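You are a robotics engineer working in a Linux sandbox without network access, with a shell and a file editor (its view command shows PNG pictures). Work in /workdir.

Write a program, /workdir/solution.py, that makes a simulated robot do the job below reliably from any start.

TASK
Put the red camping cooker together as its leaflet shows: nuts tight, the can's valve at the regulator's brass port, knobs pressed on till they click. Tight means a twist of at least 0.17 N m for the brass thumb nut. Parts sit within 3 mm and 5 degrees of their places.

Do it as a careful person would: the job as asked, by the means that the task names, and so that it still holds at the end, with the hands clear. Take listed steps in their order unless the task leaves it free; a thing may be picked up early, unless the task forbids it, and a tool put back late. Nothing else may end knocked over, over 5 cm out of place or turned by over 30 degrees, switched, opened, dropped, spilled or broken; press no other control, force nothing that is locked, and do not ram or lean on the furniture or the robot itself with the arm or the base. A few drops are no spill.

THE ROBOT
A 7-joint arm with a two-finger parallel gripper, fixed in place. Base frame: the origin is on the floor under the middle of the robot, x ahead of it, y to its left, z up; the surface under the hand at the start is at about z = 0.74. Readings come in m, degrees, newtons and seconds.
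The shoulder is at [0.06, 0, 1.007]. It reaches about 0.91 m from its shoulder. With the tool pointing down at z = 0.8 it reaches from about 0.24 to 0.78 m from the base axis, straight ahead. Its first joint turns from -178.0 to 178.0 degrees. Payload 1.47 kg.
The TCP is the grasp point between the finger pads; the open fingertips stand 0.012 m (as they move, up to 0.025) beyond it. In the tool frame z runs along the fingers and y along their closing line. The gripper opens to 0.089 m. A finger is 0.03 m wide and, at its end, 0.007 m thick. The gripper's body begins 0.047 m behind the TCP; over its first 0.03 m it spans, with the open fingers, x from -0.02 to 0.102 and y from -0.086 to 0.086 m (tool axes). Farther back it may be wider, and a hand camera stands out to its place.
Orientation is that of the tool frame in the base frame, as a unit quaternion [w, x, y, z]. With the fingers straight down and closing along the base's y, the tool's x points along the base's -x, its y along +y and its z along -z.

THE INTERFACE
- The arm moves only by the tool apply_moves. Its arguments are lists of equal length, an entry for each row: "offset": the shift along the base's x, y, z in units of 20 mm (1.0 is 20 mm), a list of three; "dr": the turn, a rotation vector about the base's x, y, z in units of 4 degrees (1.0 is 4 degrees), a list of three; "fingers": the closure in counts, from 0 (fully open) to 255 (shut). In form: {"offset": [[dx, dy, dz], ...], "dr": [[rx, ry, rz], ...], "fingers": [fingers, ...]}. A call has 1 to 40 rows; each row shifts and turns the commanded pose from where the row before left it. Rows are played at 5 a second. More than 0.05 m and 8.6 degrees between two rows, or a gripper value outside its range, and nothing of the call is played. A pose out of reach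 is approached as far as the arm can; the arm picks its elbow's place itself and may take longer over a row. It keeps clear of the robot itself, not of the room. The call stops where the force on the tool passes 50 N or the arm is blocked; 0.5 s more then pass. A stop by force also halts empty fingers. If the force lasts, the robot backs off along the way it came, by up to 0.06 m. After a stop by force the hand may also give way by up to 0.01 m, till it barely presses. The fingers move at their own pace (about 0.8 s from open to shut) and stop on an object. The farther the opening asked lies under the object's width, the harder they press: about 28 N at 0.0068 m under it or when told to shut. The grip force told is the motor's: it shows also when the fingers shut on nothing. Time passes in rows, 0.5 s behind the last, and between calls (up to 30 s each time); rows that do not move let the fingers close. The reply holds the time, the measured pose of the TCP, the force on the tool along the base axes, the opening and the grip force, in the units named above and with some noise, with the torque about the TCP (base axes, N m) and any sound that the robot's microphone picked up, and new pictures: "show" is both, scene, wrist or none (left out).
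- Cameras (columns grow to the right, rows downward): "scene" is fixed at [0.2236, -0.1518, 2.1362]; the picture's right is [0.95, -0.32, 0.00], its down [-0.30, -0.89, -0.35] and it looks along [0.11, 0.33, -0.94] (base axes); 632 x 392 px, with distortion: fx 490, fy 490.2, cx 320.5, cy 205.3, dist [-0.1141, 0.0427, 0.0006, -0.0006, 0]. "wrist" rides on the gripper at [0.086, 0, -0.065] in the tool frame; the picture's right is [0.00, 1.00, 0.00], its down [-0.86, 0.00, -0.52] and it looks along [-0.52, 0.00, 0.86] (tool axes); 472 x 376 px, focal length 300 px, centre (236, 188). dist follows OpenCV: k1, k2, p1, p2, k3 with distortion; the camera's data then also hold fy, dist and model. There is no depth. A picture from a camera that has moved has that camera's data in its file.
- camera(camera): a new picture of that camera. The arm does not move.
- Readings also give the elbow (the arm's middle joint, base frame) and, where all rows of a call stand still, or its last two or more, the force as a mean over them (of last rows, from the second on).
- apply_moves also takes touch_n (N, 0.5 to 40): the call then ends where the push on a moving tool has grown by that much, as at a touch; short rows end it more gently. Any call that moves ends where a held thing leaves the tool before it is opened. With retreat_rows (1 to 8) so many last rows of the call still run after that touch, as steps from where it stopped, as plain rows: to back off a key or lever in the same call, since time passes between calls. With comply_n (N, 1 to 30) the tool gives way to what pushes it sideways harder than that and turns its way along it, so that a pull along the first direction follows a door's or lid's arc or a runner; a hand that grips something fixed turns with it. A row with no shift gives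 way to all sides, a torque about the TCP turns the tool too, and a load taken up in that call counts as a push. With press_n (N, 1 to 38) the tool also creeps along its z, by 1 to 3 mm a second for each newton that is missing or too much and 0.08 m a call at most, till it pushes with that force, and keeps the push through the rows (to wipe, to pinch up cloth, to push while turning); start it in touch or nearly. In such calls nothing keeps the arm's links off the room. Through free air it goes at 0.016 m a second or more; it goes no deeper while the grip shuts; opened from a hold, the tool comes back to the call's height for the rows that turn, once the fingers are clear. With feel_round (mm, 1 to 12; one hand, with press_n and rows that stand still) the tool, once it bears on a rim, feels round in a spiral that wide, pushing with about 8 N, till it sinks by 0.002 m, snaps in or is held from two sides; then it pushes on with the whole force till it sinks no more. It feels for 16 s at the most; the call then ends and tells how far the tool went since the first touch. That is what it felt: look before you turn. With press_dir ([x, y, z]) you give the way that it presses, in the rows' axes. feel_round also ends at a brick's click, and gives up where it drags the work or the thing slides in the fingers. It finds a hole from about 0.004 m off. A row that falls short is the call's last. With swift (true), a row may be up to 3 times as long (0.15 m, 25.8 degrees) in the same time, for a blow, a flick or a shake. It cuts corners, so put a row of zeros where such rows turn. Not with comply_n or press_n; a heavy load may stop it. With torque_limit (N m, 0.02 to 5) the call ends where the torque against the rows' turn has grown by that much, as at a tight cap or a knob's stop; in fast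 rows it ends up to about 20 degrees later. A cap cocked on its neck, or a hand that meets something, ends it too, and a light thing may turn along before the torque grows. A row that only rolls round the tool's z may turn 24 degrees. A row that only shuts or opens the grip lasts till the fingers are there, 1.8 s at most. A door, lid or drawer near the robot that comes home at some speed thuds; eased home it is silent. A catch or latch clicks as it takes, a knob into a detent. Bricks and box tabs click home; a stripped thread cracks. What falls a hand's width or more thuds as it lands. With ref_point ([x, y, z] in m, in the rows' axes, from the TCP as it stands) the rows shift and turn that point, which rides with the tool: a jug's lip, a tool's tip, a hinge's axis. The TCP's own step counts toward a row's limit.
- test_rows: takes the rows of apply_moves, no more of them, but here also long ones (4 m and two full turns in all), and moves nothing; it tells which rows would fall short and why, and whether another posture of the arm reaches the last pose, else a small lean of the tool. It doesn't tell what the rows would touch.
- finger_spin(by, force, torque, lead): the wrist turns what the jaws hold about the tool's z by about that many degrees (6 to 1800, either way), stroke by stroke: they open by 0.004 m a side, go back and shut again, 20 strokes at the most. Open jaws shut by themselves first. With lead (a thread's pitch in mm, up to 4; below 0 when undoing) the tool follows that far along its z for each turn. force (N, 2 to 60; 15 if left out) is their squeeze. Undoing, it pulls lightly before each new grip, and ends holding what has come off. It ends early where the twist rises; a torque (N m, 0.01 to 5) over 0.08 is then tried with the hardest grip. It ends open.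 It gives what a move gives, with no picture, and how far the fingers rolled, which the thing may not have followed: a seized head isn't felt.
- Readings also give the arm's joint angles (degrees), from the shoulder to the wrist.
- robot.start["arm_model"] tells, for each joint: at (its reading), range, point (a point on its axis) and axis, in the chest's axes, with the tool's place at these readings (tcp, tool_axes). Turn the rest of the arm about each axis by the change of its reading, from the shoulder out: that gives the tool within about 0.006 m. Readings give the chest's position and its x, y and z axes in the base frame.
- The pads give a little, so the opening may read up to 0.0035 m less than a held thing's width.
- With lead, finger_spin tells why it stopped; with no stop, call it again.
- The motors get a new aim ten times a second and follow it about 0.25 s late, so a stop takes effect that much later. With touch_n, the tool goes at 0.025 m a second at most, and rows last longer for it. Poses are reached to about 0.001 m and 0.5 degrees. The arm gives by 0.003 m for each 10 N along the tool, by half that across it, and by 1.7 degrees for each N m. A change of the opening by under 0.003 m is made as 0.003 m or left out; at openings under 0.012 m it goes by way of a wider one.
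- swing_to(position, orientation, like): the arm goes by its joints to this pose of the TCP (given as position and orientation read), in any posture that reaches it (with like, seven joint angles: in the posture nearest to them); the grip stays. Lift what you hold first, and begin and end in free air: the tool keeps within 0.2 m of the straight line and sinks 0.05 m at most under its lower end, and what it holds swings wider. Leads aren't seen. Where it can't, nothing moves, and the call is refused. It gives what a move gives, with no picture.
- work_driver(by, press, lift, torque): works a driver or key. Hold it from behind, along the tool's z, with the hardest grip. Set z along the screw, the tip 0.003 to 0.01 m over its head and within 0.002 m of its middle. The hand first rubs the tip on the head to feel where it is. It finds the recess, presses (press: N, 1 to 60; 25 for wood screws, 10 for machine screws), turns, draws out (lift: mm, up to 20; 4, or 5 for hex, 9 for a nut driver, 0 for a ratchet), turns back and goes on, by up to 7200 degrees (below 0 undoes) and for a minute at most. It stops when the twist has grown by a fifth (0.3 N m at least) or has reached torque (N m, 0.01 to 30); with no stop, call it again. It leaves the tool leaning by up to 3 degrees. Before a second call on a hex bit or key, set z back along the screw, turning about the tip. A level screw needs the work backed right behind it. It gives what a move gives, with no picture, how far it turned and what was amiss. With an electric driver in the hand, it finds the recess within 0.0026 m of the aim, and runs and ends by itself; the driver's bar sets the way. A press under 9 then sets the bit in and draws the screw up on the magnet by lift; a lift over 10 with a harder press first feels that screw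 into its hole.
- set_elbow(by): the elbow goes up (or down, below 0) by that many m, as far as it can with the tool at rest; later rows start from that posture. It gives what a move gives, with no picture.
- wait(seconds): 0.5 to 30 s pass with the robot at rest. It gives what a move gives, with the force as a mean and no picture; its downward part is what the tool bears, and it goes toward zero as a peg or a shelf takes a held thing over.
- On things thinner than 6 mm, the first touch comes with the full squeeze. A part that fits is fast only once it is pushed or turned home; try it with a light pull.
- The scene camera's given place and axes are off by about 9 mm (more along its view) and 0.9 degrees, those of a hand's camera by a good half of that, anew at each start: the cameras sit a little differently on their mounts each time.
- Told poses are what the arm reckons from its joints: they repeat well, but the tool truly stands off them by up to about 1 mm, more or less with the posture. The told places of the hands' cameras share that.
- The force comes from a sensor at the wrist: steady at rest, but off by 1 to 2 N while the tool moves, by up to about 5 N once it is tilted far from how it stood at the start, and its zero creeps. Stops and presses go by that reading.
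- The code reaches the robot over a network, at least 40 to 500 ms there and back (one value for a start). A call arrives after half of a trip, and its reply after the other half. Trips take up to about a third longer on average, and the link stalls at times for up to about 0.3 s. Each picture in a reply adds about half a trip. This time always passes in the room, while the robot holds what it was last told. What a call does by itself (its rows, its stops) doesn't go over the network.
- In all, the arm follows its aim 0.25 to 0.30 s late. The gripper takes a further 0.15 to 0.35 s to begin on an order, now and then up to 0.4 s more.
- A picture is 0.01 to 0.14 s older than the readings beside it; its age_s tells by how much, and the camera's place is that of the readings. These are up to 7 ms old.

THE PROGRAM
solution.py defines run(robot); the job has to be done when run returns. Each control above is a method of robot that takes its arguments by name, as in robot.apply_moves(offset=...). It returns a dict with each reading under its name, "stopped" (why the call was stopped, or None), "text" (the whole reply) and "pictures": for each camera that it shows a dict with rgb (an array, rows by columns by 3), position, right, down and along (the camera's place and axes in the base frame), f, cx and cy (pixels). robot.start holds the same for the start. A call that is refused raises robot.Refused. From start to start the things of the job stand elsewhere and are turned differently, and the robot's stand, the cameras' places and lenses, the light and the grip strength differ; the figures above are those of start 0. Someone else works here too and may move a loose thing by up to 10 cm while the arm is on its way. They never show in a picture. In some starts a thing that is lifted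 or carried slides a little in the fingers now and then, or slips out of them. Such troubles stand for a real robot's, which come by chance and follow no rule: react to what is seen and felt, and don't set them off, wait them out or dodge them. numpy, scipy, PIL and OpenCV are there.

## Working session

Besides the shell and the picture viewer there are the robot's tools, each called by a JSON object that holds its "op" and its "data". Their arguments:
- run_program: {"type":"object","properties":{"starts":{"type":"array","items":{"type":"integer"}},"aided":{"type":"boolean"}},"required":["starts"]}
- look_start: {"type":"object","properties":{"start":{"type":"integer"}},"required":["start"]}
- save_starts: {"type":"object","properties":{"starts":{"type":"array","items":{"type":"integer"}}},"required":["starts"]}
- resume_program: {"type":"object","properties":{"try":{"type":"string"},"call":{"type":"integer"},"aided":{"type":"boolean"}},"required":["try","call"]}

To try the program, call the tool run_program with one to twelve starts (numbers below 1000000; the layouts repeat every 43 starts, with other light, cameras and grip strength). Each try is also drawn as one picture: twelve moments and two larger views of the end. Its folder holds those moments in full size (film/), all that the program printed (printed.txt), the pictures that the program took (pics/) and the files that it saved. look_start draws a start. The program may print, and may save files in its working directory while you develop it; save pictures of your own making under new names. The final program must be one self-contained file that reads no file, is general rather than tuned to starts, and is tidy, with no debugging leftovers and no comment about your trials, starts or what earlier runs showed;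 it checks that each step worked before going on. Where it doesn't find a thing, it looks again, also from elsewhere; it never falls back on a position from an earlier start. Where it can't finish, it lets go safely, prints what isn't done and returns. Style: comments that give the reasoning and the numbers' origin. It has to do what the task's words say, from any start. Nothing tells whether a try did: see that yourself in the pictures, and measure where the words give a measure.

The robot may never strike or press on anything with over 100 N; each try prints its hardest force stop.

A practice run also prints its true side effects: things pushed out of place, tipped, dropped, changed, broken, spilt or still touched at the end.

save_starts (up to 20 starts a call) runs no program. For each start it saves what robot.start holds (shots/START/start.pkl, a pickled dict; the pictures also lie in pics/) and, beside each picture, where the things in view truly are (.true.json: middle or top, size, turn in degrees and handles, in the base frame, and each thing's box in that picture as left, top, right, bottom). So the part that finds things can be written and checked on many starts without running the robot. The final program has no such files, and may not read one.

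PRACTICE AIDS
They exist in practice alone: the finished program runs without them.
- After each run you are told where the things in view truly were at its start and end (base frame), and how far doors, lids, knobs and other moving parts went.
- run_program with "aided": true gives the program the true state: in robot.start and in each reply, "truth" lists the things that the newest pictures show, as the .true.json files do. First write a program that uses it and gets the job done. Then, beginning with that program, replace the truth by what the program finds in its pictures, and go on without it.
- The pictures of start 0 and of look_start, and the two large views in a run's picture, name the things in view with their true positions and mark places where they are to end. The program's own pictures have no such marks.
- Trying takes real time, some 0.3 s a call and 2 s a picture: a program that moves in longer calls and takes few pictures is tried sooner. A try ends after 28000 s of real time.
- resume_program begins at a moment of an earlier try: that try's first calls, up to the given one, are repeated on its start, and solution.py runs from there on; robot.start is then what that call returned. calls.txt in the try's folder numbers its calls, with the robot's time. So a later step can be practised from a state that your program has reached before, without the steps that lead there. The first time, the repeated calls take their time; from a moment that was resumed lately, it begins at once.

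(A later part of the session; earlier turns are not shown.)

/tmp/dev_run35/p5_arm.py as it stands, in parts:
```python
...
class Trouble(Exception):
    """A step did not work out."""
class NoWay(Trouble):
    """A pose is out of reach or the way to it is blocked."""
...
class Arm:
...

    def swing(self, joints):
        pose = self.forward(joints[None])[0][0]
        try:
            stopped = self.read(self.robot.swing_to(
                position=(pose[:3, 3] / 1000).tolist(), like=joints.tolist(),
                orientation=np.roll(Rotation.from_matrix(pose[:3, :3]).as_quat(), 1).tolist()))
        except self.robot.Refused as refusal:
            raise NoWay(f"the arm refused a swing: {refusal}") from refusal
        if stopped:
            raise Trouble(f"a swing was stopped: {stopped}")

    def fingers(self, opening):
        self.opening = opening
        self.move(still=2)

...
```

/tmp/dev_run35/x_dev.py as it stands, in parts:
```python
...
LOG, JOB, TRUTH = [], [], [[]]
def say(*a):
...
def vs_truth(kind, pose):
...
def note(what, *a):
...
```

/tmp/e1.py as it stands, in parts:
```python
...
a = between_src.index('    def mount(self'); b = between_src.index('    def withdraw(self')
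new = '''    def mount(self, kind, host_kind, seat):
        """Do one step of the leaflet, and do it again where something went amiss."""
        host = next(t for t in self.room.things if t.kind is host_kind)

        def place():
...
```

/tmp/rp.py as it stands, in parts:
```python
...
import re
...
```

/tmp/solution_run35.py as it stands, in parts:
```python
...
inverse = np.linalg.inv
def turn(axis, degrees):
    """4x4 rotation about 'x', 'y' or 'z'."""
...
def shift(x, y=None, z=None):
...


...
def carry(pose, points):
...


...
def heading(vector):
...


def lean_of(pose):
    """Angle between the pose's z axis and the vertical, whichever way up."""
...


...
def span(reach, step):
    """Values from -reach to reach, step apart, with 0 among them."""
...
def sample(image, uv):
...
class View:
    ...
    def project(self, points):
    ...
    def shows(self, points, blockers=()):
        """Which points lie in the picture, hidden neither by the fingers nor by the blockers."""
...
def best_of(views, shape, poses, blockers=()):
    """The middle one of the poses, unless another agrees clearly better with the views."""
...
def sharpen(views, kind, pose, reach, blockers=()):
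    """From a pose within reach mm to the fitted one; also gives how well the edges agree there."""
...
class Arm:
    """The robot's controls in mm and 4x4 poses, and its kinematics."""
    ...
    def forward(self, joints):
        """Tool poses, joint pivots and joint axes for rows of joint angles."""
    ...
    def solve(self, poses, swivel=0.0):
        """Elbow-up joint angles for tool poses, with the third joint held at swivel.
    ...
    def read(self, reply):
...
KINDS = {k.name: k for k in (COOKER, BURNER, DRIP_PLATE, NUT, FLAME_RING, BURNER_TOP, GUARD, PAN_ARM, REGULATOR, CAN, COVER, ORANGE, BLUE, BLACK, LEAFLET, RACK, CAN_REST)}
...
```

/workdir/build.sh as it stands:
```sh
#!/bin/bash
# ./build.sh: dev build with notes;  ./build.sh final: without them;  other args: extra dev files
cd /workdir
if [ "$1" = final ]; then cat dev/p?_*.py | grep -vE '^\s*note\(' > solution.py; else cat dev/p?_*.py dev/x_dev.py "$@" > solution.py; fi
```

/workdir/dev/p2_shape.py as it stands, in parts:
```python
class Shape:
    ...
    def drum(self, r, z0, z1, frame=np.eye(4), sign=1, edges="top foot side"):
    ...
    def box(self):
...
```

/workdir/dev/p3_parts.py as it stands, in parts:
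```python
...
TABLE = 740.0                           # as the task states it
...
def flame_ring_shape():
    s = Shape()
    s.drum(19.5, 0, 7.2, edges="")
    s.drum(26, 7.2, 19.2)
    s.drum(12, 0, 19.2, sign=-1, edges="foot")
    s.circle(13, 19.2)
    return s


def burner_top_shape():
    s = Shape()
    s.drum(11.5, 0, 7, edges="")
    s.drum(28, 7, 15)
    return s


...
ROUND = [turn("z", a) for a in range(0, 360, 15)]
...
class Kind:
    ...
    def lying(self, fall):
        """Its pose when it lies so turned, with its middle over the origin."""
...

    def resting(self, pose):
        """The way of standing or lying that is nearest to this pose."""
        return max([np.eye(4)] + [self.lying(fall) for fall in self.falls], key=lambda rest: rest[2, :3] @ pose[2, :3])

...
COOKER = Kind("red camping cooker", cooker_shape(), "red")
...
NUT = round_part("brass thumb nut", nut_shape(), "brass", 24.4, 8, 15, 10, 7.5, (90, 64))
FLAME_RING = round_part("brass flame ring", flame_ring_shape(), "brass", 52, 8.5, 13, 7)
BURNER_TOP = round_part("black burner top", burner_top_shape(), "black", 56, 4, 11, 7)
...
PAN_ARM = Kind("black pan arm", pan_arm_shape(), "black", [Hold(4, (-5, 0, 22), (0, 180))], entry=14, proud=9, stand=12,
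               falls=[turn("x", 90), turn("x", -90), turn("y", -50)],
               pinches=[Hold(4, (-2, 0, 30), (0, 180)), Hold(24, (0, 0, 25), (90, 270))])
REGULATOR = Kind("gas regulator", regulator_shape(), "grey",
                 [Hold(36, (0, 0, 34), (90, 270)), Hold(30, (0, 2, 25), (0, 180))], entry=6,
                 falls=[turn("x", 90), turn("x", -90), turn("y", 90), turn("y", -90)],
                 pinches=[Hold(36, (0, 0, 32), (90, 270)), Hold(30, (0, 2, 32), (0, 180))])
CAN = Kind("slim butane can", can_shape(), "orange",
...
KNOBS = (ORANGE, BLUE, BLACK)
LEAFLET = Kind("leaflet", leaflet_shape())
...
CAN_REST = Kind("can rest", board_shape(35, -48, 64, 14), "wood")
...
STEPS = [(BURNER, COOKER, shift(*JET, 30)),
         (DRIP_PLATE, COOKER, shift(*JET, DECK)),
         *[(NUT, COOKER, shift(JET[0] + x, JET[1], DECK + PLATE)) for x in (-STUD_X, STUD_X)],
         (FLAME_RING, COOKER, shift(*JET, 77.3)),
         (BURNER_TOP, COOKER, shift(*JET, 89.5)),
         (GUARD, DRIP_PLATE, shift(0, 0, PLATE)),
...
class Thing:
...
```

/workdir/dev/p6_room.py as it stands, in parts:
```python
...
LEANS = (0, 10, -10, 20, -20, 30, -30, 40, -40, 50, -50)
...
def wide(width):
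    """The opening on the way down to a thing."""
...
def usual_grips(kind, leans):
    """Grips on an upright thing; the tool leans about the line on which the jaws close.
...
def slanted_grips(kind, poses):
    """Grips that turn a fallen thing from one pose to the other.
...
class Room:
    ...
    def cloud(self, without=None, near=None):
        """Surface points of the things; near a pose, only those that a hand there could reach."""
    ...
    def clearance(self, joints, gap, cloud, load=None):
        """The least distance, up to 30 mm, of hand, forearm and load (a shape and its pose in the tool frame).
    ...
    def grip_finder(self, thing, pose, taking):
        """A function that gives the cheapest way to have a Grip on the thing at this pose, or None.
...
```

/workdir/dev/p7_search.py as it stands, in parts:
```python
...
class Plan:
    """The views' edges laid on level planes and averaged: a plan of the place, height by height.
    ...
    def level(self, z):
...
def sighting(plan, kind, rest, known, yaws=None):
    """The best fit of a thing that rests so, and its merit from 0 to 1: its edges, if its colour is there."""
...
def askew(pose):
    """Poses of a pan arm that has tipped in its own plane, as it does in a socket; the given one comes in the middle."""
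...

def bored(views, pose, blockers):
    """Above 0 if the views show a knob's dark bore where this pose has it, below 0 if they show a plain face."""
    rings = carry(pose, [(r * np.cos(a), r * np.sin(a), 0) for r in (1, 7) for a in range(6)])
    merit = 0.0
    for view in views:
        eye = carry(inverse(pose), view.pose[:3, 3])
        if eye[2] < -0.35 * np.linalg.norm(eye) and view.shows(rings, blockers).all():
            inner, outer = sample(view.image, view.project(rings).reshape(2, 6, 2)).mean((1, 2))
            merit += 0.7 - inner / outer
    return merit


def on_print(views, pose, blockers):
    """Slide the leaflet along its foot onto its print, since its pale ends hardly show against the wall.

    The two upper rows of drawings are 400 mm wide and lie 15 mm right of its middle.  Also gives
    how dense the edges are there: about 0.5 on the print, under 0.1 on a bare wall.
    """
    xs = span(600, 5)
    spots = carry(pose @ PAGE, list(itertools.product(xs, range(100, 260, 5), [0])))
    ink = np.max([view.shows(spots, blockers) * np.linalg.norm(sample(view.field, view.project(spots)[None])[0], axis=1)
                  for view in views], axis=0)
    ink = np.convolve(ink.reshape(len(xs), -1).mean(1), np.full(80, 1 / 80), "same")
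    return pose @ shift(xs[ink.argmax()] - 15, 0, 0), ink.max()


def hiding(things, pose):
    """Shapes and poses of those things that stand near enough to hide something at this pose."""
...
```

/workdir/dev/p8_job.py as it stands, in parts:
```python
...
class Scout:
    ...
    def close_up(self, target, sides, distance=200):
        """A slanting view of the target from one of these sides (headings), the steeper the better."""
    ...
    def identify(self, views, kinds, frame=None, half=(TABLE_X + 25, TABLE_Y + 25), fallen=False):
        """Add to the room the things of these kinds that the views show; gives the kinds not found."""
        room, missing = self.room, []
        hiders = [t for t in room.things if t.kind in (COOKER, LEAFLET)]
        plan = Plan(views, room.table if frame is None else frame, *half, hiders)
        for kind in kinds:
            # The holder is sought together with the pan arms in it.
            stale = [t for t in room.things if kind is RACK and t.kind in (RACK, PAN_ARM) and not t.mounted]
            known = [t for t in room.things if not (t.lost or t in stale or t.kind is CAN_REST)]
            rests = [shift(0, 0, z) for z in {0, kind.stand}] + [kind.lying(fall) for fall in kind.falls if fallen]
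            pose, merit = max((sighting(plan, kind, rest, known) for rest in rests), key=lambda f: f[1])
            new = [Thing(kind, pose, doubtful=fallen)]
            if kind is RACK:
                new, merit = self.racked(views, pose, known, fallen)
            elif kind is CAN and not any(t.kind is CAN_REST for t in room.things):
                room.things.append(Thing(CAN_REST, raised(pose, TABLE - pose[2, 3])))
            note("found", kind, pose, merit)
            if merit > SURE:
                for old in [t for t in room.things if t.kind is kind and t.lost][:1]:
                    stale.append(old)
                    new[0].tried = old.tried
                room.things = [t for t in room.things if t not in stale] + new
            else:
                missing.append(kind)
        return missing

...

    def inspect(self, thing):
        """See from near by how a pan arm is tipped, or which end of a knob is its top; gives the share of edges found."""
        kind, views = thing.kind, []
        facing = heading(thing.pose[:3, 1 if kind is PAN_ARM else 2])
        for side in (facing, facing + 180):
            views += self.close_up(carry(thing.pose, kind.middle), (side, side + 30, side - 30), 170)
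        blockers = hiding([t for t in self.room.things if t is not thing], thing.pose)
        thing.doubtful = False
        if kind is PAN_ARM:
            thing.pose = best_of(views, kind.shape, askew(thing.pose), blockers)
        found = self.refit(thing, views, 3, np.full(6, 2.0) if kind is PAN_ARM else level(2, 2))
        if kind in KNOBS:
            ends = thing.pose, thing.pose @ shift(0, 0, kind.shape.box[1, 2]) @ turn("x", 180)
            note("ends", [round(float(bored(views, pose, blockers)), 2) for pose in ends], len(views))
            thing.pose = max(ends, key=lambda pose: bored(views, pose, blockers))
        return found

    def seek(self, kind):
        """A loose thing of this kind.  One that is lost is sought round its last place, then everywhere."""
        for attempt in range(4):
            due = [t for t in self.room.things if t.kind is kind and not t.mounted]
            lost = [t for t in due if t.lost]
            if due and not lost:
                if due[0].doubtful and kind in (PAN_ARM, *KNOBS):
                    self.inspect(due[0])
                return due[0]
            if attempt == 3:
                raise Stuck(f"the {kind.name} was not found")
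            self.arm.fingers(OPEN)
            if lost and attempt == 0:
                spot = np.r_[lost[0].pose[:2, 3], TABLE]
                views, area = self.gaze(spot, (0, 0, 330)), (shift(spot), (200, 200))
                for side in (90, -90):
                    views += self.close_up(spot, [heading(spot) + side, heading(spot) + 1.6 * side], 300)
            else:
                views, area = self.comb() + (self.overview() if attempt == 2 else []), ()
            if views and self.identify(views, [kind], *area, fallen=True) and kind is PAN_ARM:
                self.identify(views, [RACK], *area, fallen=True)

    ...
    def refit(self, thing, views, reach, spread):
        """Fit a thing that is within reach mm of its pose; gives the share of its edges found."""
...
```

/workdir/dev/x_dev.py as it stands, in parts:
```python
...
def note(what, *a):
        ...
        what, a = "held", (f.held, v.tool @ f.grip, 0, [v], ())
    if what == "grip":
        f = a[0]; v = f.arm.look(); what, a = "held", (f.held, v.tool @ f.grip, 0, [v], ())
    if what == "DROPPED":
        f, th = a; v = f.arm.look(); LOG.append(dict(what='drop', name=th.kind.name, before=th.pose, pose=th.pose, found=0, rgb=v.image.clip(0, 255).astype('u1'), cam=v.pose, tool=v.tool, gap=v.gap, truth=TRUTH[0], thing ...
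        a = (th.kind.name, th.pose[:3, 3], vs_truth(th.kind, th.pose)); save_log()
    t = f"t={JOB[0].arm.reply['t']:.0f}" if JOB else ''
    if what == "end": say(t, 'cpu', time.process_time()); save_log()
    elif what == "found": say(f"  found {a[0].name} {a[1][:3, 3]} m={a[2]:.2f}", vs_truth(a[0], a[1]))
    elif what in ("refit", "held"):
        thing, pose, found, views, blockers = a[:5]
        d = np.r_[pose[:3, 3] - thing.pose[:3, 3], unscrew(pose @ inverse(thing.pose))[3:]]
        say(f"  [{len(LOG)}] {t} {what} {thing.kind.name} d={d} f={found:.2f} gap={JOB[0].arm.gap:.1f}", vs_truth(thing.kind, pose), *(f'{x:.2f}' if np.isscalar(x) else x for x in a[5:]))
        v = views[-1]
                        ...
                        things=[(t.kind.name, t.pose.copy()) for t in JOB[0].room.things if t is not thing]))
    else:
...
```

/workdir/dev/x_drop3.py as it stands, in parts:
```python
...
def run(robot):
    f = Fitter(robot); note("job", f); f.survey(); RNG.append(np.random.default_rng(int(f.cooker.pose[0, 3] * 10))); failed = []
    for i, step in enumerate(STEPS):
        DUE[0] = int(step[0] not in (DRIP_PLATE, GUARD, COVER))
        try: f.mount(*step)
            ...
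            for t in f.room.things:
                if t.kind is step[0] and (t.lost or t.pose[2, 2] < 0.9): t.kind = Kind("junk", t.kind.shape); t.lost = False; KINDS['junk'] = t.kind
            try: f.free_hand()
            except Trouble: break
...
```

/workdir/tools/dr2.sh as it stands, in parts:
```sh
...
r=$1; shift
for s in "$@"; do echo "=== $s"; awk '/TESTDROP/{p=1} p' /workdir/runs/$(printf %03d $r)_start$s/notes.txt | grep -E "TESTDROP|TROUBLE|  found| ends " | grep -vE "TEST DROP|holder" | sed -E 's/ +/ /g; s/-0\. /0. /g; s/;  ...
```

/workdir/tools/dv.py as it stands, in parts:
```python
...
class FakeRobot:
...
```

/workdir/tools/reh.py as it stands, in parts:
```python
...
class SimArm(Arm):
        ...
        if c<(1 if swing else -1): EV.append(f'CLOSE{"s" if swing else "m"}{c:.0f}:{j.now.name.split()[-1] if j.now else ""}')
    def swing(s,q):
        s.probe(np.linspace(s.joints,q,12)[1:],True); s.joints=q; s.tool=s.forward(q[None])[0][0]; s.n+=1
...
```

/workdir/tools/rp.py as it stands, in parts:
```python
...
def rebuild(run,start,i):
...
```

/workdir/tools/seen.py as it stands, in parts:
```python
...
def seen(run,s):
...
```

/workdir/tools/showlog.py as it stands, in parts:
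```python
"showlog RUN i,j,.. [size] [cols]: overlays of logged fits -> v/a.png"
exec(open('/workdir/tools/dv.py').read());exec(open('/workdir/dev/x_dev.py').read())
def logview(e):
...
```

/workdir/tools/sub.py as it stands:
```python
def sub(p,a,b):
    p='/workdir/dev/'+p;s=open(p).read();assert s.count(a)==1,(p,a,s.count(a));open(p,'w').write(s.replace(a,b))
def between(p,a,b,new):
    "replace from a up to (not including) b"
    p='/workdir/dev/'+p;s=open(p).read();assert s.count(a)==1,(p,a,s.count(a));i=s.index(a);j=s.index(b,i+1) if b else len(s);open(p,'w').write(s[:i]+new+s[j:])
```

```bash
cd /workdir && grep -B6 -m2 "did not come up" runs/037_start59/notes.txt | sed -E 's/ +/ /g' | cut -c1-170; grep -B3 -A3 "held thing left" runs/037_start56/notes.txt | sed -E 's/ +/ /g' | cut -c1-150; grep -A14 "TESTDROP orange" runs/037_start56/notes.txt | sed -E 's/ +/ /g; s/d=.*f=/f=/' | cut -c1-90 | tail -11;  grep -B2 "no room" runs/037_start59/notes.txt | cut -c1-100|head -3; grep -B2 "no room" runs/037_start56/notes.txt | cut -c1-100|head -3
```

```text
 t=802 way black burner top 54 54 0.64 0.83 True
 [94] t=811 refit black burner top d=[-0.9 -0.5 1.2 0. -0. 0. ] f=0.98 gap=68.7 T[2.1 0.9 0.3] tilt180/180
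 [95] t=817 refit black burner top d=[ 0. 0.3 0. 0. -0. 0. ] f=0.73 gap=68.7 T[2. 0.6 0.3] tilt180/180
 [96] t=817 refit black burner top d=[-0.1 -0.3 0.9 0. 0. -0. ] f=0.99 gap=68.7 T[ 2.1 0.8 -0.6] tilt180/180
 [97] t=819 held black burner top d=[-0.2 0.1 0. 0. -0.2 -0.5] f=0.00 gap=55.1 T[2.3 0.7 0.4] tilt180/180
 t=821 lift stopped in row 8: the held thing left the tool; the commanded pose is now the measured one
 t=826 TROUBLE the black burner top did not come up
--
 t=846 way black burner top 60 60 1.16 0.31 True
 [98] t=856 refit black burner top d=[ 0.3 0.1 1.3 0. -0. 0. ] f=0.92 gap=68.3 T[0.7 0.2 0.2] tilt180/180
 [99] t=861 refit black burner top d=[-0.1 0. 0. -0. -0. -0. ] f=0.60 gap=68.3 T[0.8 0.1 0.2] tilt180/180
 [100] t=861 refit black burner top d=[-0.3 -0.2 1.2 0. 0. 0. ] f=0.98 gap=68.3 T[ 1.1 0.3 -1. ] tilt180/180
 [101] t=863 held black burner top d=[ 0. -0.2 0. -0. -0. -0.4] f=0.00 gap=55.8 T[1.1 0.5 0. ] tilt180/180
 t=864 lift stopped in row 5: the held thing left the tool; the commanded pose is now the measured one
 t=870 TROUBLE the black burner top did not come up
 [77] t=672 refit brass thumb nut d=[-0.1 -0. 0. 0. 0. -0.1] f=0.82 gap=37.2 T[-0.9 0.6 -0.5] tilt90/90
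 [78] t=674 held brass thumb nut d=[-0. -0. -0. 0.2 -0. -0.3] f=0.00 gap=24.8 T[-0.9 0.6 -0.5] tilt90/90
 t=681 heard thud
 t=681 TROUBLE a swing was stopped: the held thing left the tool; the commanded pose is now the measured one
 t=682 heard thud
 t=682 DROPPED brass thumb nut [416.1 143. 871. ] T[ 134.6 -128.2 -35.6] tilt0/87
 found brass thumb nut [352.3 12.7 746.9] m=0.08 T[196. 9.7 84.3] tilt0/64
 [222] t=1644 refit orange spark button f=0.42 gap=88.8 
 t=1644 ends [0.0, -0.74] 2
 t=1644 way orange spark button 0 0 0.21 0.86 False
 [223] t=1652 refit orange spark button f=0.58 gap=34.8 
 [224] t=1658 refit orange spark button f=0.36 gap=34.8 
 [225] t=1658 refit orange spark button f=0.47 gap=34.8 
 [226] t=1660 held orange spark button f=0.00 gap=20.8 
 [227] t=1671 held orange spark button f=0.48 gap=20.4 T[ 3.1 -0.3 -0.1] tilt90/0
 [228] t=1671 refit red camping cooker f=0.91 gap=20.4 T[ 0.1 0.4 -0.4] tilt0/0
 [229] t=1673 held orange spark button f=0.47 gap=20.4 T[ 2.5 -0.6 -0.2] tilt90/0
 [230] t=1673 refit red camping cooker f=0.91 gap=20.4 T[ 0.3 0.6 -0.4] tilt0/0
  [49] t=437 refit red camping cooker d=[-0.1 -0.2 -0.3 -0.   0.   0. ] f=0.89 gap=24.5 T[-0.1 -0.  
  t=442 lowered [0.3 0.5 5.9] [ 0.6 -0.1  0.3] stopped in row 11: the force on the tool changed by a
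  t=445 TROUBLE there is no room to take the brass thumb nut and put it in its place
  t=1410 DROPPED gas regulator [ 361.2 -506.   795. ] T[-16.3 -51.4 -64. ] tilt90/0
  found gas regulator [ 351.5 -532.6  758. ] m=0.63 T[0.6 1.1 0. ] tilt90/90
  t=1436 TROUBLE there is no room to take the gas regulator and put it in its place
```

```bash
cd /workdir && cat > /tmp/d4.py <<'E'
exec(open('/workdir/tools/rp.py').read())
KINDS['junk']=Kind('junk',NUT.shape)
room,th0,e=rebuild(37,59,49);arm=room.arm
room.things.sort(key=lambda t:t.kind is not COOKER);th=[t for t in room.things if t.kind is NUT and t.pose[2,3]<750][0]
ck=room.things[0].pose
for t in room.things:
    if np.linalg.norm(t.pose[:2,3]-th.pose[:2,3])<190: print(t.kind.name,carry(inverse(ck),t.pose[:3,3]))
take=room.grip_finder(th,th.pose,True)
for g in usual_grips(NUT,LEANS):
    hands=np.array(ROUND)@g.hand;q,m=arm.solve(th.pose@hands)
    c=[room.clearance(x,wide(g.width),room.cloud(th)) for x in q]
    print(round(lean_of(g.hand)),take(g) and take(g).cost,np.round(np.max(c),1),m[np.argmax(c)].round())
print(len(slanted_grips(NUT,(np.eye(4),)*2)))
E
python3 /tmp/d4.py
```

```text
red camping cooker [-0.  0.  0.]
steel drip plate [-44.8  17.2  76.6]
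pan arm holder [ 220.6 -139.1   -0.5]
black pan arm [ 238.3 -202.3   11.5]
black pan arm [ 236.8 -159.4   11.5]
black pan arm [ 234.2 -117.    11.5]
black pan arm [231.6 -75.3  11.5]
black burner top [  92.9 -182.5   -0.5]
burner body [-45.   17.8  30.7]
brass thumb nut [  62.8 -130.5   -0.5]
0 None -9.7 -7.0
10 None -3.1 37.0
10 None -3.1 4.0
20 None -2.0 32.0
20 None -2.0 32.0
30 None -1.8 41.0
30 None -1.8 41.0
40 None -1.7 19.0
40 None -1.7 33.0
50 None -1.1 -2.0
50 None -14.0 39.0
122
```

```bash
cd /workdir && cat > /tmp/ed.py <<'E'
exec(open('/workdir/tools/sub.py').read())
sub('p3_parts.py','s.drum(19.5, 0, 7.2, edges="")','s.drum(19.5, 0, 7.2, edges="foot side")')
sub('p3_parts.py','s.drum(11.5, 0, 7, edges="")','s.drum(11.5, 0, 7, edges="foot side")')
sub('p3_parts.py','''                 falls=[turn("x", 90), turn("x", -90), turn("y", 90), turn("y", -90)],
''','''                 falls=[turn("x", 90), turn("x", -90), turn("x", -80), turn("y", 90), turn("y", -90)],
''')
sub('p3_parts.py','''REGULATOR = Kind(''','''# Fallen onto its port, the regulator lies level or with its foot on the table.
REGULATOR = Kind(''')
sub('p3_parts.py','''    def resting(self, pose):''','''    def rests(self, fallen):
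        """Its poses over the origin as it waits, and also as it may lie if it has fallen."""
        return [shift(0, 0, z) for z in {0, self.stand}] + [self.lying(fall) for fall in self.falls if fallen]

    def resting(self, pose):''')
sub('p3_parts.py','''        return max([np.eye(4)] + [self.lying(fall) for fall in self.falls], key=lambda rest: rest[2, :3] @ pose[2, :3])''','''        return max([np.eye(4), *map(self.lying, self.falls)], key=lambda rest: rest[2, :3] @ pose[2, :3])''')
between('p7_search.py','def bored(','def on_print(','''def bored(views, pose, blockers):
    """Above 0 if the views show a knob's dark bore where this pose has it, below 0 if they show a plain face."""
    rings = [carry(pose, [(r * np.cos(a), r * np.sin(a), z) for r in (1, 6) for a in range(6)]) for z in span(2, 1)]
    merit = 0.0
    for view in views:
        eye = carry(inverse(pose), view.pose[:3, 3])
        if eye[2] < -0.35 * np.linalg.norm(eye) and view.shows(rings[2], blockers).all():
            light = np.median(sample(view.image, view.project(rings)).sum(2).reshape(-1, 2, 6), axis=2)
            merit += 0.7 - (light[:, 0] / light[:, 1]).min()
    return merit


''')
sub('p8_job.py','''            rests = [shift(0, 0, z) for z in {0, kind.stand}] + [kind.lying(fall) for fall in kind.falls if fallen]
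            pose, merit = max((sighting(plan, kind, rest, known) for rest in rests), key=lambda f: f[1])
''','''            pose, merit = max((sighting(plan, kind, rest, known) for rest in kind.rests(fallen)), key=lambda f: f[1])
''')
between('p8_job.py','    def inspect(','    def seek(','''    def inspect(self, thing):
        """See from near by and from four sides how a small thing lies; gives the share of its edges found."""
        kind, middle, views = thing.kind, carry(thing.pose, thing.kind.middle), []
        for side in heading(thing.pose[:3, 1]) + np.array([0, 90, 180, 270]):
            views += self.close_up(middle, (side, side + 25, side - 25), 170)
        others = [t for t in self.room.things if t is not thing and not t.lost]
        blockers, thing.doubtful = hiding(others, thing.pose), False
        if kind is PAN_ARM:
            thing.pose = best_of(views, kind.shape, askew(thing.pose), blockers)
            return self.refit(thing, views, 3, np.full(6, 2.0))
        if views:
            plan = Plan(views, shift(*middle[:2], TABLE), 60, 60, [self.cooker])
            thing.pose, _ = max((sighting(plan, kind, rest, others) for rest in kind.rests(True)), key=lambda f: f[1])
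            note("inspected", kind, thing.pose, _, len(views))
        if kind in KNOBS:
            ends = thing.pose, thing.pose @ shift(0, 0, kind.shape.box[1, 2]) @ turn("x", 180)
            note("ends", [round(float(bored(views, pose, blockers)), 2) for pose in ends], len(views))
            thing.pose = max(ends, key=lambda pose: bored(views, pose, blockers))
        return self.refit(thing, views, 0, level(1, 1))

''')
sub('p8_job.py','if due[0].doubtful and kind in (PAN_ARM, *KNOBS):','if due[0].doubtful and kind.falls:')
sub('x_dev.py','''    elif what == "found": say(f"  found {a[0].name}''','''    elif what in ("found", "inspected"): say(f"  {what} {a[0].name}''')
sub('x_dev.py','''vs_truth(a[0], a[1]))
''','''vs_truth(a[0], a[1]), *a[3:])
''')
E
python3 /tmp/ed.py; sed -i 's/TROUBLE|  found| ends /TROUBLE|  found|  inspected| ends /; s/s\/found \[a-z \]\* /s\/(found|inspected) [a-z ]* /' tools/dr2.sh; cat > /tmp/t.py <<'E'
exec(open('/workdir/tools/seen.py').read())
KINDS['junk']=Kind('junk',NUT.shape)
for s in (48,49,52,55,56,59):
  for i,e in enumerate(seen(37,s)):
    k=KINDS[e['kind']]
    if k not in (BURNER_TOP,FLAME_RING,REGULATOR): continue
    T=[t for t in e['truth'] if t['name']==k.name]
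    if not T or (T[0].get('tilt') or 0)<30 or T[0]['centre'][2]<.7: continue
    th=[Thing(KINDS[n],p,m,l) for n,p,m,l in e['things']]
    known=[t for t in th if not(t.lost or t.kind is CAN_REST or t.kind.name=='junk')]
    plan=Plan(e['V'],e['area'][0],*e['area'][1],[t for t in th if t.kind in (COOKER,LEAFLET)])
    R=[sighting(plan,k,r,known) for r in k.rests(True)];pose,m=max(R,key=lambda f:f[1]);TRUTH[0]=T
    print(s,i,k.name,np.round([100*r[1] for r in R]),vs_truth(k,pose))
E
python3 /tmp/t.py
```

```text
48 6 black burner top [67. 18. 71.] T[3.3 0.3 1.5] tilt180/0
48 7 black burner top [34. 72. 23.] T[-0.4  0.9  0. ] tilt90/90
48 8 black burner top [63. 11. 76.] T[0.3 0.4 1.5] tilt180/0
48 9 black burner top [35. 73. 22.] T[-0.6 -0.   0. ] tilt90/90
48 10 black burner top [61. 17. 79.] T[1.  0.1 1.5] tilt180/0
48 11 black burner top [35. 73. 22.] T[-0.5  0.7 -0. ] tilt90/90
48 12 black burner top [62. 18. 79.] T[0.9 0.4 1.5] tilt180/0
48 13 black burner top [33. 71. 21.] T[ 0.2  0.9 -0. ] tilt90/90
48 14 black burner top [60. 16. 79.] T[0.2 0.1 1.5] tilt180/0
49 12 black burner top [ 4. 14.  7.] T[ 123.8 -143.7   32. ] tilt93/90
49 21 gas regulator [23. 70. 36. 38. 46. 39.] T[-0.8  0.4 -0. ] tilt90/90 yaw-1
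52 14 gas regulator [17. 33. 44. 64. 23. 23.] T[-0.   0.6 -0.5] tilt81/80 yaw-1
55 17 gas regulator [33. 69. 58. 49. 38. 42.] T[0.4 0.5 0. ] tilt90/90 yaw-1
55 18 gas regulator [18. 82. 59. 40. 31. 33.] T[ 0.   0.9 -0. ] tilt90/90 yaw-1
56 19 gas regulator [15. 21. 28. 26. 52. 63.] T[0.6 1.1 0. ] tilt90/90 yaw32
59 5 black burner top [69. 14. 74.] T[ 0.9 -0.   1.5] tilt180/0
59 6 black burner top [40. 71. 26.] T[-0.4  0.8 -0. ] tilt90/90
59 7 black burner top [72. 12. 79.] T[1.2 0.6 1.5] tilt180/0
59 8 black burner top [73. 15. 78.] T[0.  0.7 1.5] tilt180/0
59 9 black burner top [74. 13. 78.] T[0.4 0.4 1.5] tilt180/0
59 10 black burner top [39. 72. 27.] T[-0.3  0.6 -0. ] tilt90/90
```

```bash
cd /workdir && python3 - <<'E'
exec(open('/workdir/tools/sub.py').read())
sub('p3_parts.py','''    s.drum(28, 7, 15)
''','''    s.drum(28, 7, 15)
    s.drum(10, 15, 16.7, edges="")                              # its dome
''')
sub('x_drop3.py','''    for i, step in enumerate(STEPS):
''','''    for i, step in enumerate(STEPS[:6]):
''')
E
./build.sh dev/x_drop3.py && python3 -c "import solution"
```

```text
(no output)
```

{"op": "run_program", "data": {"starts": [49,52,56,59], "aided": true}}

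```text
start 49: the program crashed; ended at 119 s after 73 calls; force stops 0; side effects: none; picture: runs/039_start49/film.png
truly, at the start (base frame, m): red camping cooker middle [0.548, 0.372, 0.784], turned -43.0 degrees; burner body middle [0.662, 0.503, 0.767], turned -61.0 degrees; brass flame ring middle [0.471, 0.571, 0.749], turned 42.0 degrees; black burner top middle [0.332, 0.282, 0.748], turned 47.0 degrees; steel drip plate middle [0.246, 0.492, 0.748], turned 53.0 degrees; wind guard ring middle [0.362, 0.631, 0.754], turned 109.0 degrees; black pan arm middle [0.577, 0.11, 0.774], turned -48.0 degrees; black pan arm middle [0.608, 0.138, 0.774], turned -48.0 degrees; black pan arm middle [0.639, 0.166, 0.774], turned -48.0 degrees; black pan arm middle [0.671, 0.194, 0.774], turned -48.0 degrees; gas regulator middle [0.655, 0.011, 0.767], turned -21.0 degrees; slim butane can middle [0.82, 0.137, 0.771], turned -56.0 degrees; red bay cover middle [0.786, 0.277, 0.753], turned -40.0 degrees; brass thumb nut middle [0.433, 0.253, 0.751], turned -7.0 degrees; brass thumb nut middle [0.492, 0.175, 0.751], turned -158.0 degrees; black gas knob middle [0.692, 0.081, 0.75], turned -53.0 degrees
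truly, at the end (base frame, m): red camping cooker middle [0.548, 0.372, 0.784], turned -43.0 degrees; burner body middle [0.671, 0.452, 0.762], turned 54.0 degrees; brass flame ring middle [0.471, 0.571, 0.749], turned 42.0 degrees; steel drip plate middle [0.246, 0.492, 0.748], turned 53.0 degrees; wind guard ring middle [0.362, 0.631, 0.754], turned 109.0 degrees; black pan arm middle [0.577, 0.11, 0.774], turned -48.0 degrees; black pan arm middle [0.608, 0.138, 0.774], turned -48.0 degrees; black pan arm middle [0.639, 0.166, 0.774], turned -48.0 degrees; black pan arm middle [0.671, 0.194, 0.774], turned -48.0 degrees; gas regulator middle [0.655, 0.011, 0.767], turned -21.0 degrees; slim butane can middle [0.82, 0.137, 0.771], turned -56.0 degrees; red bay cover middle [0.786, 0.277, 0.753], turned -40.0 degrees; brass thumb nut middle [0.433, 0.253, 0.751], turned -7.0 degrees; brass thumb nut middle [0.492, 0.175, 0.751], turned -158.0 degrees; black gas knob middle [0.692, 0.081, 0.75], turned -53.0 degrees; orange spark button middle [0.717, 0.023, 0.748], turned -72.0 degrees
Traceback (most recent call last):
  File "solution.py", line 2020, in run
    try: f.mount(*step)
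         ~~~~~~~^^^^^^^
  File "solution.py", line 1889, in mount
    put = self.fetch(kind, place(), max(0.38, 0.52 - 0.07 * attempt))
  File "solution.py", line 1765, in fetch
    thing = self.seek(kind)
  File "solution.py", line 1558, in seek
    self.inspect(due[0])
    ~~~~~~~~~~~~^^^^^^^^
  File "solution.py", line 1549, in inspect
    return self.refit(thing, views, 0, level(1, 1))
           ~~~~~~~~~~^^^^^^^^^^^^^^^^^^^^^^^^^^^^^^
  File "solution.py", line 1584, in refit
    note("refit", thing, pose, found, views, blockers)
    ~~~~^^^^^^^^^^^^^^^^^^^^^^^^^^^^^^^^^^^^^^^^^^^^^^
  File "solution.py", line 1970, in note
    v = views[-1]
        ~~~~~^^^^
IndexError: list index out of range

start 52: the program ran to its end; ended at 791 s after 400 calls; force stops 0; side effects: camp nut on the floor; picture: runs/039_start52/film.png
truly, at the start (base frame, m): red camping cooker middle [0.564, 0.32, 0.784], turned 48.0 degrees; burner body middle [0.473, 0.507, 0.767], turned -38.0 degrees; brass flame ring middle [0.312, 0.278, 0.749], turned -67.0 degrees; black burner top middle [0.382, 0.193, 0.748], turned -60.0 degrees; steel drip plate middle [0.231, 0.413, 0.748], turned -54.0 degrees; wind guard ring middle [0.391, 0.663, 0.754], turned -33.0 degrees; black pan arm middle [0.56, 0.044, 0.774], turned -48.0 degrees; black pan arm middle [0.591, 0.072, 0.774], turned -48.0 degrees; black pan arm middle [0.623, 0.1, 0.774], turned -48.0 degrees; black pan arm middle [0.654, 0.128, 0.774], turned -48.0 degrees; gas regulator middle [0.593, -0.046, 0.767], turned 40.0 degrees; slim butane can middle [0.888, 0.13, 0.771], turned -56.0 degrees; red bay cover middle [0.773, 0.218, 0.753], turned -46.0 degrees; brass thumb nut middle [0.466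, 0.134, 0.751], turned -47.0 degrees; brass thumb nut middle [0.401, 0.121, 0.751], turned -150.0 degrees; black gas knob middle [0.69, 0.015, 0.75], turned 132.0 degrees
truly, at the end (base frame, m): red camping cooker middle [0.564, 0.32, 0.784], turned 48.0 degrees; burner body middle [0.521, 0.297, 0.797], turned -71.0 degrees; brass flame ring middle [0.521, 0.298, 0.826], turned -168.0 degrees; black burner top middle [0.393, 0.121, 0.748], turned 84.0 degrees; steel drip plate middle [0.521, 0.298, 0.824], turned -131.0 degrees; wind guard ring middle [0.391, 0.663, 0.754], turned -33.0 degrees; black pan arm middle [0.56, 0.044, 0.774], turned -48.0 degrees; black pan arm middle [0.591, 0.072, 0.774], turned -48.0 degrees; black pan arm middle [0.623, 0.1, 0.774], turned -48.0 degrees; black pan arm middle [0.654, 0.128, 0.774], turned -48.0 degrees; slim butane can middle [0.888, 0.13, 0.771], turned -56.0 degrees; red bay cover middle [0.773, 0.218, 0.753], turned -46.0 degrees; brass thumb nut middle [0.452, 0.128, 0.751], turned 2.0 degrees; black gas knob middle [0.69, 0.015, 0.75], turned 132.0 degrees; orange spark button middle [0.444, 0.095, 0.748], turned -106.0 degrees; blue lock knob middle [0.761, 0.084, 0.752], turned 38.0 degrees
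failed: ['nut', 'nut', 'top']

start 56: the program ran to its end; ended at 1096 s after 676 calls; force stops 0; side effects: none; picture: runs/039_start56/film.png
truly, at the start (base frame, m): red camping cooker middle [0.524, -0.101, 0.784], turned -90.0 degrees; burner body middle [0.548, 0.148, 0.767], turned -163.0 degrees; brass flame ring middle [0.315, -0.011, 0.749], turned -23.0 degrees; black burner top middle [0.311, -0.157, 0.748], turned -58.0 degrees; steel drip plate middle [0.38, 0.195, 0.748], turned -62.0 degrees; wind guard ring middle [0.657, 0.136, 0.754], turned 167.0 degrees; black pan arm middle [0.331, -0.341, 0.774], turned -91.0 degrees; black pan arm middle [0.373, -0.341, 0.774], turned -91.0 degrees; black pan arm middle [0.415, -0.342, 0.774], turned -91.0 degrees; black pan arm middle [0.457, -0.343, 0.774], turned -91.0 degrees; gas regulator middle [0.357, -0.512, 0.767], turned 76.0 degrees; slim butane can middle [0.57, -0.463, 0.771], turned -104.0 degrees; red bay cover middle [0.603, -0.327, 0.753], turned -87.0 degrees; brass thumb nut middle [0.331, -0.259, 0.751], turned -68.0 degrees; brass thumb nut middle [0.267, -0.376, 0.751], turned 107.0 degrees; black gas knob middle [0.424, -0.462, 0.75], turned -59.0 degrees
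truly, at the end (base frame, m): red camping cooker middle [0.524, -0.102, 0.784], turned -90.0 degrees; burner body middle [0.541, -0.057, 0.797], turned -27.0 degrees; brass flame ring middle [0.541, -0.056, 0.826], turned 84.0 degrees; black burner top middle [0.541, -0.056, 0.837], turned -8.0 degrees; steel drip plate middle [0.541, -0.056, 0.824], turned -90.0 degrees; wind guard ring middle [0.657, 0.136, 0.754], turned 167.0 degrees; black pan arm middle [0.331, -0.341, 0.774], turned -91.0 degrees; black pan arm middle [0.373, -0.342, 0.774], turned -91.0 degrees; black pan arm middle [0.415, -0.343, 0.774], turned -91.0 degrees; black pan arm middle [0.457, -0.343, 0.774], turned -91.0 degrees; gas regulator middle [0.357, -0.512, 0.767], turned 76.0 degrees; slim butane can middle [0.57, -0.463, 0.771], turned -104.0 degrees; red bay cover middle [0.603, -0.327, 0.753], turned -87.0 degrees; brass thumb nut middle [0.541, -0.13, 0.836], turned 71.0 degrees; brass thumb nut middle [0.54, 0.016, 0.836], turned 168.0 degrees; black gas knob middle [0.424, -0.462, 0.75], turned -59.0 degrees
failed: []

start 59: the program ran to its end; ended at 1430 s after 907 calls; force stops 0; side effects: none; picture: runs/039_start59/film.png
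truly, at the start (base frame, m): red camping cooker middle [0.501, 0.4, 0.784], turned -49.0 degrees; burner body middle [0.333, 0.609, 0.767], turned -134.0 degrees; brass flame ring middle [0.256, 0.322, 0.749], turned -48.0 degrees; black burner top middle [0.426, 0.21, 0.748], turned 20.0 degrees; steel drip plate middle [0.193, 0.479, 0.748], turned -45.0 degrees; wind guard ring middle [0.281, 0.7, 0.754], turned 32.0 degrees; black pan arm middle [0.498, 0.099, 0.774], turned -45.0 degrees; black pan arm middle [0.528, 0.129, 0.774], turned -45.0 degrees; black pan arm middle [0.557, 0.158, 0.774], turned -45.0 degrees; black pan arm middle [0.587, 0.188, 0.774], turned -45.0 degrees; gas regulator middle [0.532, 0.025, 0.767], turned -136.0 degrees; slim butane can middle [0.785, 0.133, 0.771], turned -40.0 degrees; red bay cover middle [0.738, 0.254, 0.753], turned -36.0 degrees; brass thumb nut middle [0.363, 0.276, 0.751], turned -3.0 degrees; brass thumb nut middle [0.479, 0.038, 0.751], turned 40.0 degrees; black gas knob middle [0.614, 0.032, 0.75], turned -139.0 degrees
truly, at the end (base frame, m): red camping cooker middle [0.501, 0.4, 0.784], turned -49.0 degrees; burner body middle [0.485, 0.445, 0.797], turned 106.0 degrees; brass flame ring middle [0.485, 0.445, 0.826], turned 32.0 degrees; black burner top middle [0.484, 0.445, 0.837], turned -141.0 degrees; steel drip plate middle [0.485, 0.445, 0.824], turned -49.0 degrees; wind guard ring middle [0.279, 0.701, 0.754], turned 32.0 degrees; black pan arm middle [0.498, 0.099, 0.774], turned -45.0 degrees; black pan arm middle [0.528, 0.129, 0.774], turned -45.0 degrees; black pan arm middle [0.557, 0.158, 0.774], turned -45.0 degrees; black pan arm middle [0.587, 0.188, 0.774], turned -45.0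 degrees; gas regulator middle [0.532, 0.025, 0.767], turned -136.0 degrees; slim butane can middle [0.785, 0.133, 0.771], turned -40.0 degrees; red bay cover middle [0.738, 0.254, 0.753], turned -36.0 degrees; brass thumb nut middle [0.533, 0.39, 0.836], turned 178.0 degrees; brass thumb nut middle [0.437, 0.5, 0.836], turned 95.0 degrees; black gas knob middle [0.614, 0.032, 0.75], turned -139.0 degrees
failed: []
```

```bash
cd /workdir && grep -h "noway" runs/039_start*/notes.txt | sed -E 's/ +/ /g' | cut -c1-330 | head -14; tools/dr2.sh 39 52 56 59
```

```text
 t=553 noway 0 [ 35.8 -16. 2.9 162.5 -86.5 15.2 -70.1] [ 76.9 14.8 0. 165.2 15.1 -54. 0. ] the arm refused a swing: it found no way there; nothing moved
 t=553 noway 30 [ 35.8 -16. 2.9 162.5 -86.5 15.2 -70.1] [ 48.6 17.3 30. 164.4 21.4 -56.2 -10.1] the arm refused a swing: it found no way there; nothing moved
 t=553 noway -30 [ 35.8 -16. 2.9 162.5 -86.5 15.2 -70.1] [ 48.6 17.3 30. 164.4 21.4 -56.2 -10.1] a pose is out of reach or there is no room at it
 t=1252 noway 0 [ 62.6 -5. -0.8 140.7 42.3 36. 56.5] [ 49.2 8.5 0. 141.2 88.2 62.9 -146.5] the arm refused a swing: it found no way there; nothing moved
 t=1252 noway 30 [ 62.6 -5. -0.8 140.7 42.3 36. 56.5] [ 20.2 15.7 30. 140.3 86.9 55.8 -151.1] the arm refused a swing: it found no way there; nothing moved
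 t=1252 noway -30 [ 62.6 -5. -0.8 140.7 42.3 36. 56.5] [ 78.4 15.7 -30. 140.3 93.8 69.8 -151. ] the arm refused a swing: it found no way there; nothing moved
 t=1295 noway 0 [ 57.3 2.1 3.1 129.1 30.6 52.7 71.7] [ 49.1 6. 0. 141.6 87. 63. -144.1] the arm refused a swing: it found no way there; nothing moved
 t=1295 noway 30 [ 57.3 2.1 3.1 129.1 30.6 52.7 71.7] [ 20.1 15.8 30. 140.3 86.8 55.8 -151.2] the arm refused a swing: it found no way there; nothing moved
 t=1295 noway -30 [ 57.3 2.1 3.1 129.1 30.6 52.7 71.7] [ 78.3 15.8 -30. 140.3 93.7 69.8 -151.1] the arm refused a swing: it found no way there; nothing moved
 t=1335 noway 0 [ 60.2 -4.3 1.2 139.5 42.5 37.2 55.4] [ 96.3 9.9 0. 139.4 -89.6 61.9 146. ] the arm refused a swing: it found no way there; nothing moved
=== 52
* t=502 nut 110 11.58| 0.22 T[-213 186 0. ] tilt0/0|! nut was not found
* t=566 nut 27 -5.36| 0.16 T[3. 8 0. ] tilt180/0|! nut was not found
* t=757 burner top 75 9.49| 0.47 T[ 1 -6 -0] tilt180/0|! burner top was not found|
=== 56
* t=328 nut 27 8.39| 0.53 T[ 0 -0 -0] tilt90/90| 0.35 T[-0 -0 1. ] tilt90/180 2|! nut is not where it was| 0.53 T[ 0 -0 -0] tilt90/90| 0.54 T[ 0 -0 -0] tilt90/90 4| 0.61 T[ 0 0 -0] tilt90/90| 0.61 T[ 0 0 -0] tilt90/90 4| 0.85 T[0 0 0. ] tilt0/0| 0.77 T[0 0 0. ] tilt0/0 4
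* t=646 nut 27 -2.44| 0.63 T[ 0 -0 -0] tilt90/90| 0.62 T[ 0 -0 -0] tilt90/90 4|! nut did not come up| 0.62 T[ 0 1. -0] tilt90/90| 0.62 T[ 0 0 -0] tilt90/90 4| 0.85 T[0 0 0. ] tilt0/0| 0.78 T[0 0 0. ] tilt0/0 4
=== 59
* t=449 nut 27 -3.48| 0.58 T[ 0 0 -0] tilt90/90| 0.65 T[ 0 0. -0] tilt90/90 4|! NOWAY| 0.83 T[0 0 0. ] tilt0/0| 0.79 T[0 0 0. ] tilt0/0 4
* t=851 flame ring 40 -6.74| 0.86 T[ 0 0 -0] tilt0/0| 0.85 T[ 0 0 -0] tilt0/0 4|! burner top did not come up| 0.86 T[0 0 0] tilt0/0| 0.81 T[0 0 0] tilt0/0 4
* t=1035 burner top 40 -6.90| 0.78 T[ 1 0 -0] tilt180/180| 0.75 T[ 1 -0 -0] tilt180/180 4| 0.73 T[ 0 0 0. ] tilt90/90| 0.71 T[ 0 0 0. ] tilt90/90 4|! burner top did not come up| 0.70 T[0. 0. -0.] tilt90/90| 0.74 T[ 0 0 0. ] tilt90/90 4|! NOWAY|! NOWAY| 0.88 T[0 0 0] tilt0/0| 0.87 T[0 0 0] tilt0/0 4|
```

```bash
cd /workdir && grep -h -B7 "did not come up" runs/039_start*/notes.txt | grep -E "way|lift|held|come up" | sed -E 's/ +/ /g' | cut -c1-170; cat > /tmp/t.py <<'E'
exec(open('/workdir/tools/lay.py').read())
arm=Arm(FakeRobot(16))
for a,b in (([35.8,-16.,2.9,162.5,-86.5,15.2,-70.1],[76.9,14.8,0.,165.2,15.1,-54.,0.]),([62.6,-5.,-0.8,140.7,42.3,36.,56.5],[49.2,8.5,0.,141.2,88.2,62.9,-146.5]),([60.2,-4.3,1.2,139.5,42.5,37.2,55.4],[96.3,9.9,0.,139.4,-89.6,61.9,146.])):
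    p=arm.forward(np.linspace(a,b,21))[0][:,:3,3];line=np.linspace(p[0],p[-1],21)
    print(p[0],p[-1],'sink',round(min(p[0,2],p[-1,2])-p[:,2].min()),'stray',round(np.linalg.norm(p-line,axis=1).max()))
E
python3 /tmp/t.py
```

```text
 t=691 way brass thumb nut 6 84 0.63 0.63 True
 [72] t=720 held brass thumb nut d=[ 0.1 0. -0. 0.1 -0.3 -0.8] f=0.00 gap=24.8 T[ 0.4 -0.2 0.1] tilt90/90
 t=722 lift stopped in row 9: the held thing left the tool; the commanded pose is now the measured one
 t=726 TROUBLE the brass thumb nut did not come up
 t=939 way black burner top 0 0 0.60 1.16 False
 [107] t=954 held black burner top d=[ 0.6 -0.1 -0. 0.2 0.4 0. ] f=0.00 gap=56.1 T[ 1.3 -0.8 -0.1] tilt0/0
 t=956 lift stopped in row 7: the held thing left the tool; the commanded pose is now the measured one
 t=959 TROUBLE the black burner top did not come up
 t=1165 way black burner top 33 60 1.41 1.02 True
 [125] t=1183 held black burner top d=[ 0.1 0.2 0.1 -0.1 0.2 -0.2] f=0.00 gap=55.8 T[ 1.4 0. -0.1] tilt90/90
 t=1185 lift stopped in row 6: the held thing left the tool; the commanded pose is now the measured one
 t=1190 TROUBLE the black burner top did not come up
[342.1 233.4 845. ] [221.3 413.2 850.6] sink 22 stray 107
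[221.7 421.5 894.4] [194.8 439.5 873.9] sink 11 stray 30
[223.3 424.9 896.3] [192.9 453.4 873.3] sink 50 stray 108
```

```bash
cd /workdir && cat > /tmp/ed.py <<'E'
exec(open('/workdir/tools/sub.py').read())
between('p5_arm.py','    def swing(self, joints):','    def fingers(','''    def swing(self, joints, splits=3):
        """Go by the joints.  A swing that strays or sinks too far for the robot is made in two halves."""
        pose = self.forward(joints[None])[0][0]
        try:
            stopped = self.read(self.robot.swing_to(
                position=(pose[:3, 3] / 1000).tolist(), like=joints.tolist(),
                orientation=np.roll(Rotation.from_matrix(pose[:3, :3]).as_quat(), 1).tolist()))
        except self.robot.Refused as refusal:
            note("refused", splits, self.joints, joints)
            if not splits:
                raise NoWay(f"the arm refused a swing: {refusal}") from refusal
            self.swing((self.joints + joints) / 2, splits - 1)
            self.swing(joints, splits - 1)
        else:
            if stopped:
                raise Trouble(f"a swing was stopped: {stopped}")

''')
between('p8_job.py','''        blockers, thing.doubtful = hiding(others''','''        if kind in KNOBS:
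            ends''','''        blockers, thing.doubtful = hiding(others, thing.pose), False
        if not views:
            return 0.0
        if kind is PAN_ARM:
            thing.pose = best_of(views, kind.shape, askew(thing.pose), blockers)
            return self.refit(thing, views, 3, np.full(6, 2.0))
        plan = Plan(views, shift(*middle[:2], TABLE), 60, 60, [self.cooker])
        fits = [sighting(plan, kind, rest, others) for rest in kind.rests(True)]
        thing.pose, _ = max(fits + [sharpen(views, kind, thing.pose, 2, blockers)], key=lambda f: f[1])
        note("inspected", kind, thing.pose, _, len(views))
''')
sub('x_drop3.py','''                if t.kind is step[0] and (t.lost or t.pose[2, 2] < 0.9): t.kind = Kind("junk", t.kind.shape); t.lost = False; KINDS['junk'] = t.kind
''','''                if t.kind is step[0] and not t.lost and t.pose[2, 2] < 0.9: t.kind = Kind("junk", t.kind.shape); KINDS['junk'] = t.kind
            f.room.things = [t for t in f.room.things if not t.lost or t is f.cooker]
''')
E
python3 /tmp/ed.py; sed -i 's/def swing(s,q):/def swing(s,q,splits=0):/' tools/reh.py; awk '$2>1245 && $2<1258' runs/039_start59/calls.txt; cat > dev/x_a7.py <<'E'
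def run(robot):
    arm = Arm(robot)
    arm.opening = 47
    for q in ([49.2, 8.5, 0., 141.2, 88.2, 62.9, -146.5], [60.2,-4.3,1.2,139.5,42.5,37.2,55.4],[96.3,9.9,0.,139.4,-89.6,61.9,146.],[35.8,-16.,2.9,162.5,-86.5,15.2,-70.1],[76.9,14.8,0.,165.2,15.1,-54.,0.]):
        try: arm.swing(np.array(q)); r = 'ok ' + str(arm.joints.round())
        except Trouble as e: r = str(e)[:420]
        print(q, r)
    print(open('notes.txt').read())
E
./build.sh dev/x_a7.py
```

```text
781 1247.0 s apply_moves
782 1247.2 s camera
783 1249.7 s apply_moves
784 1251.8 s swing_to
785 1255.2 s apply_moves
786 1257.3 s apply_moves
```

{"op": "resume_program", "data": {"try": "039_start59", "call": 784, "aided": true}}

```text
start 59: the program crashed; ended at 1275 s after 5 calls; force stops 0; side effects: none; picture: runs/040_start59/film.png
truly, at the start (base frame, m): red camping cooker middle [0.501, 0.4, 0.784], turned -49.0 degrees; burner body middle [0.333, 0.609, 0.767], turned -134.0 degrees; brass flame ring middle [0.256, 0.322, 0.749], turned -48.0 degrees; black burner top middle [0.426, 0.21, 0.748], turned 20.0 degrees; steel drip plate middle [0.193, 0.479, 0.748], turned -45.0 degrees; wind guard ring middle [0.281, 0.7, 0.754], turned 32.0 degrees; black pan arm middle [0.498, 0.099, 0.774], turned -45.0 degrees; black pan arm middle [0.528, 0.129, 0.774], turned -45.0 degrees; black pan arm middle [0.557, 0.158, 0.774], turned -45.0 degrees; black pan arm middle [0.587, 0.188, 0.774], turned -45.0 degrees; gas regulator middle [0.532, 0.025, 0.767], turned -136.0 degrees; slim butane can middle [0.785, 0.133, 0.771], turned -40.0 degrees; red bay cover middle [0.738, 0.254, 0.753], turned -36.0 degrees; brass thumb nut middle [0.363, 0.276, 0.751],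 turned -3.0 degrees; brass thumb nut middle [0.479, 0.038, 0.751], turned 40.0 degrees; black gas knob middle [0.614, 0.032, 0.75], turned -139.0 degrees
truly, at the end (base frame, m): red camping cooker middle [0.501, 0.4, 0.784], turned -49.0 degrees; burner body middle [0.485, 0.445, 0.797], turned 106.0 degrees; brass flame ring middle [0.247, 0.35, 0.749], turned -38.0 degrees; black burner top middle [0.453, 0.204, 0.749], turned 20.0 degrees; steel drip plate middle [0.485, 0.445, 0.824], turned -48.0 degrees; wind guard ring middle [0.279, 0.701, 0.754], turned 32.0 degrees; black pan arm middle [0.498, 0.099, 0.774], turned -45.0 degrees; black pan arm middle [0.528, 0.129, 0.774], turned -45.0 degrees; black pan arm middle [0.557, 0.158, 0.774], turned -45.0 degrees; black pan arm middle [0.587, 0.188, 0.774], turned -45.0 degrees; gas regulator middle [0.532, 0.025, 0.767], turned -136.0 degrees; slim butane can middle [0.785, 0.133, 0.771], turned -40.0 degrees; red bay cover middle [0.738, 0.254, 0.753], turned -36.0 degrees; brass thumb nut middle [0.212, 0.367, 0.752], turned 158.0 degrees; brass thumb nut middle [0.436, 0.5, 0.836], turned 95.0 degrees; black gas knob middle [0.614, 0.032, 0.75], turned -139.0 degrees
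[49.2, 8.5, 0.0, 141.2, 88.2, 62.9, -146.5] ok [  51.    8.   -2.  141.   88.   63. -146.]
[60.2, -4.3, 1.2, 139.5, 42.5, 37.2, 55.4] ok [ 56.  -4.   6. 140.  43.  38.  55.]
[96.3, 9.9, 0.0, 139.4, -89.6, 61.9, 146.0] ok [ 94.  10.   2. 139. -90.  62. 146.]
[35.8, -16.0, 2.9, 162.5, -86.5, 15.2, -70.1] ok [ 37. -16.   1. 163. -87.  16. -70.]
[76.9, 14.8, 0.0, 165.2, 15.1, -54.0, 0.0] ok [ 72.  15.   5. 165.  16. -54.  -2.]
Traceback (most recent call last):
  File "solution.py", line 1992, in run
    print(open('notes.txt').read())
          ~~~~^^^^^^^^^^^^^
FileNotFoundError: [Errno 2] No such file or directory: 'notes.txt'
```

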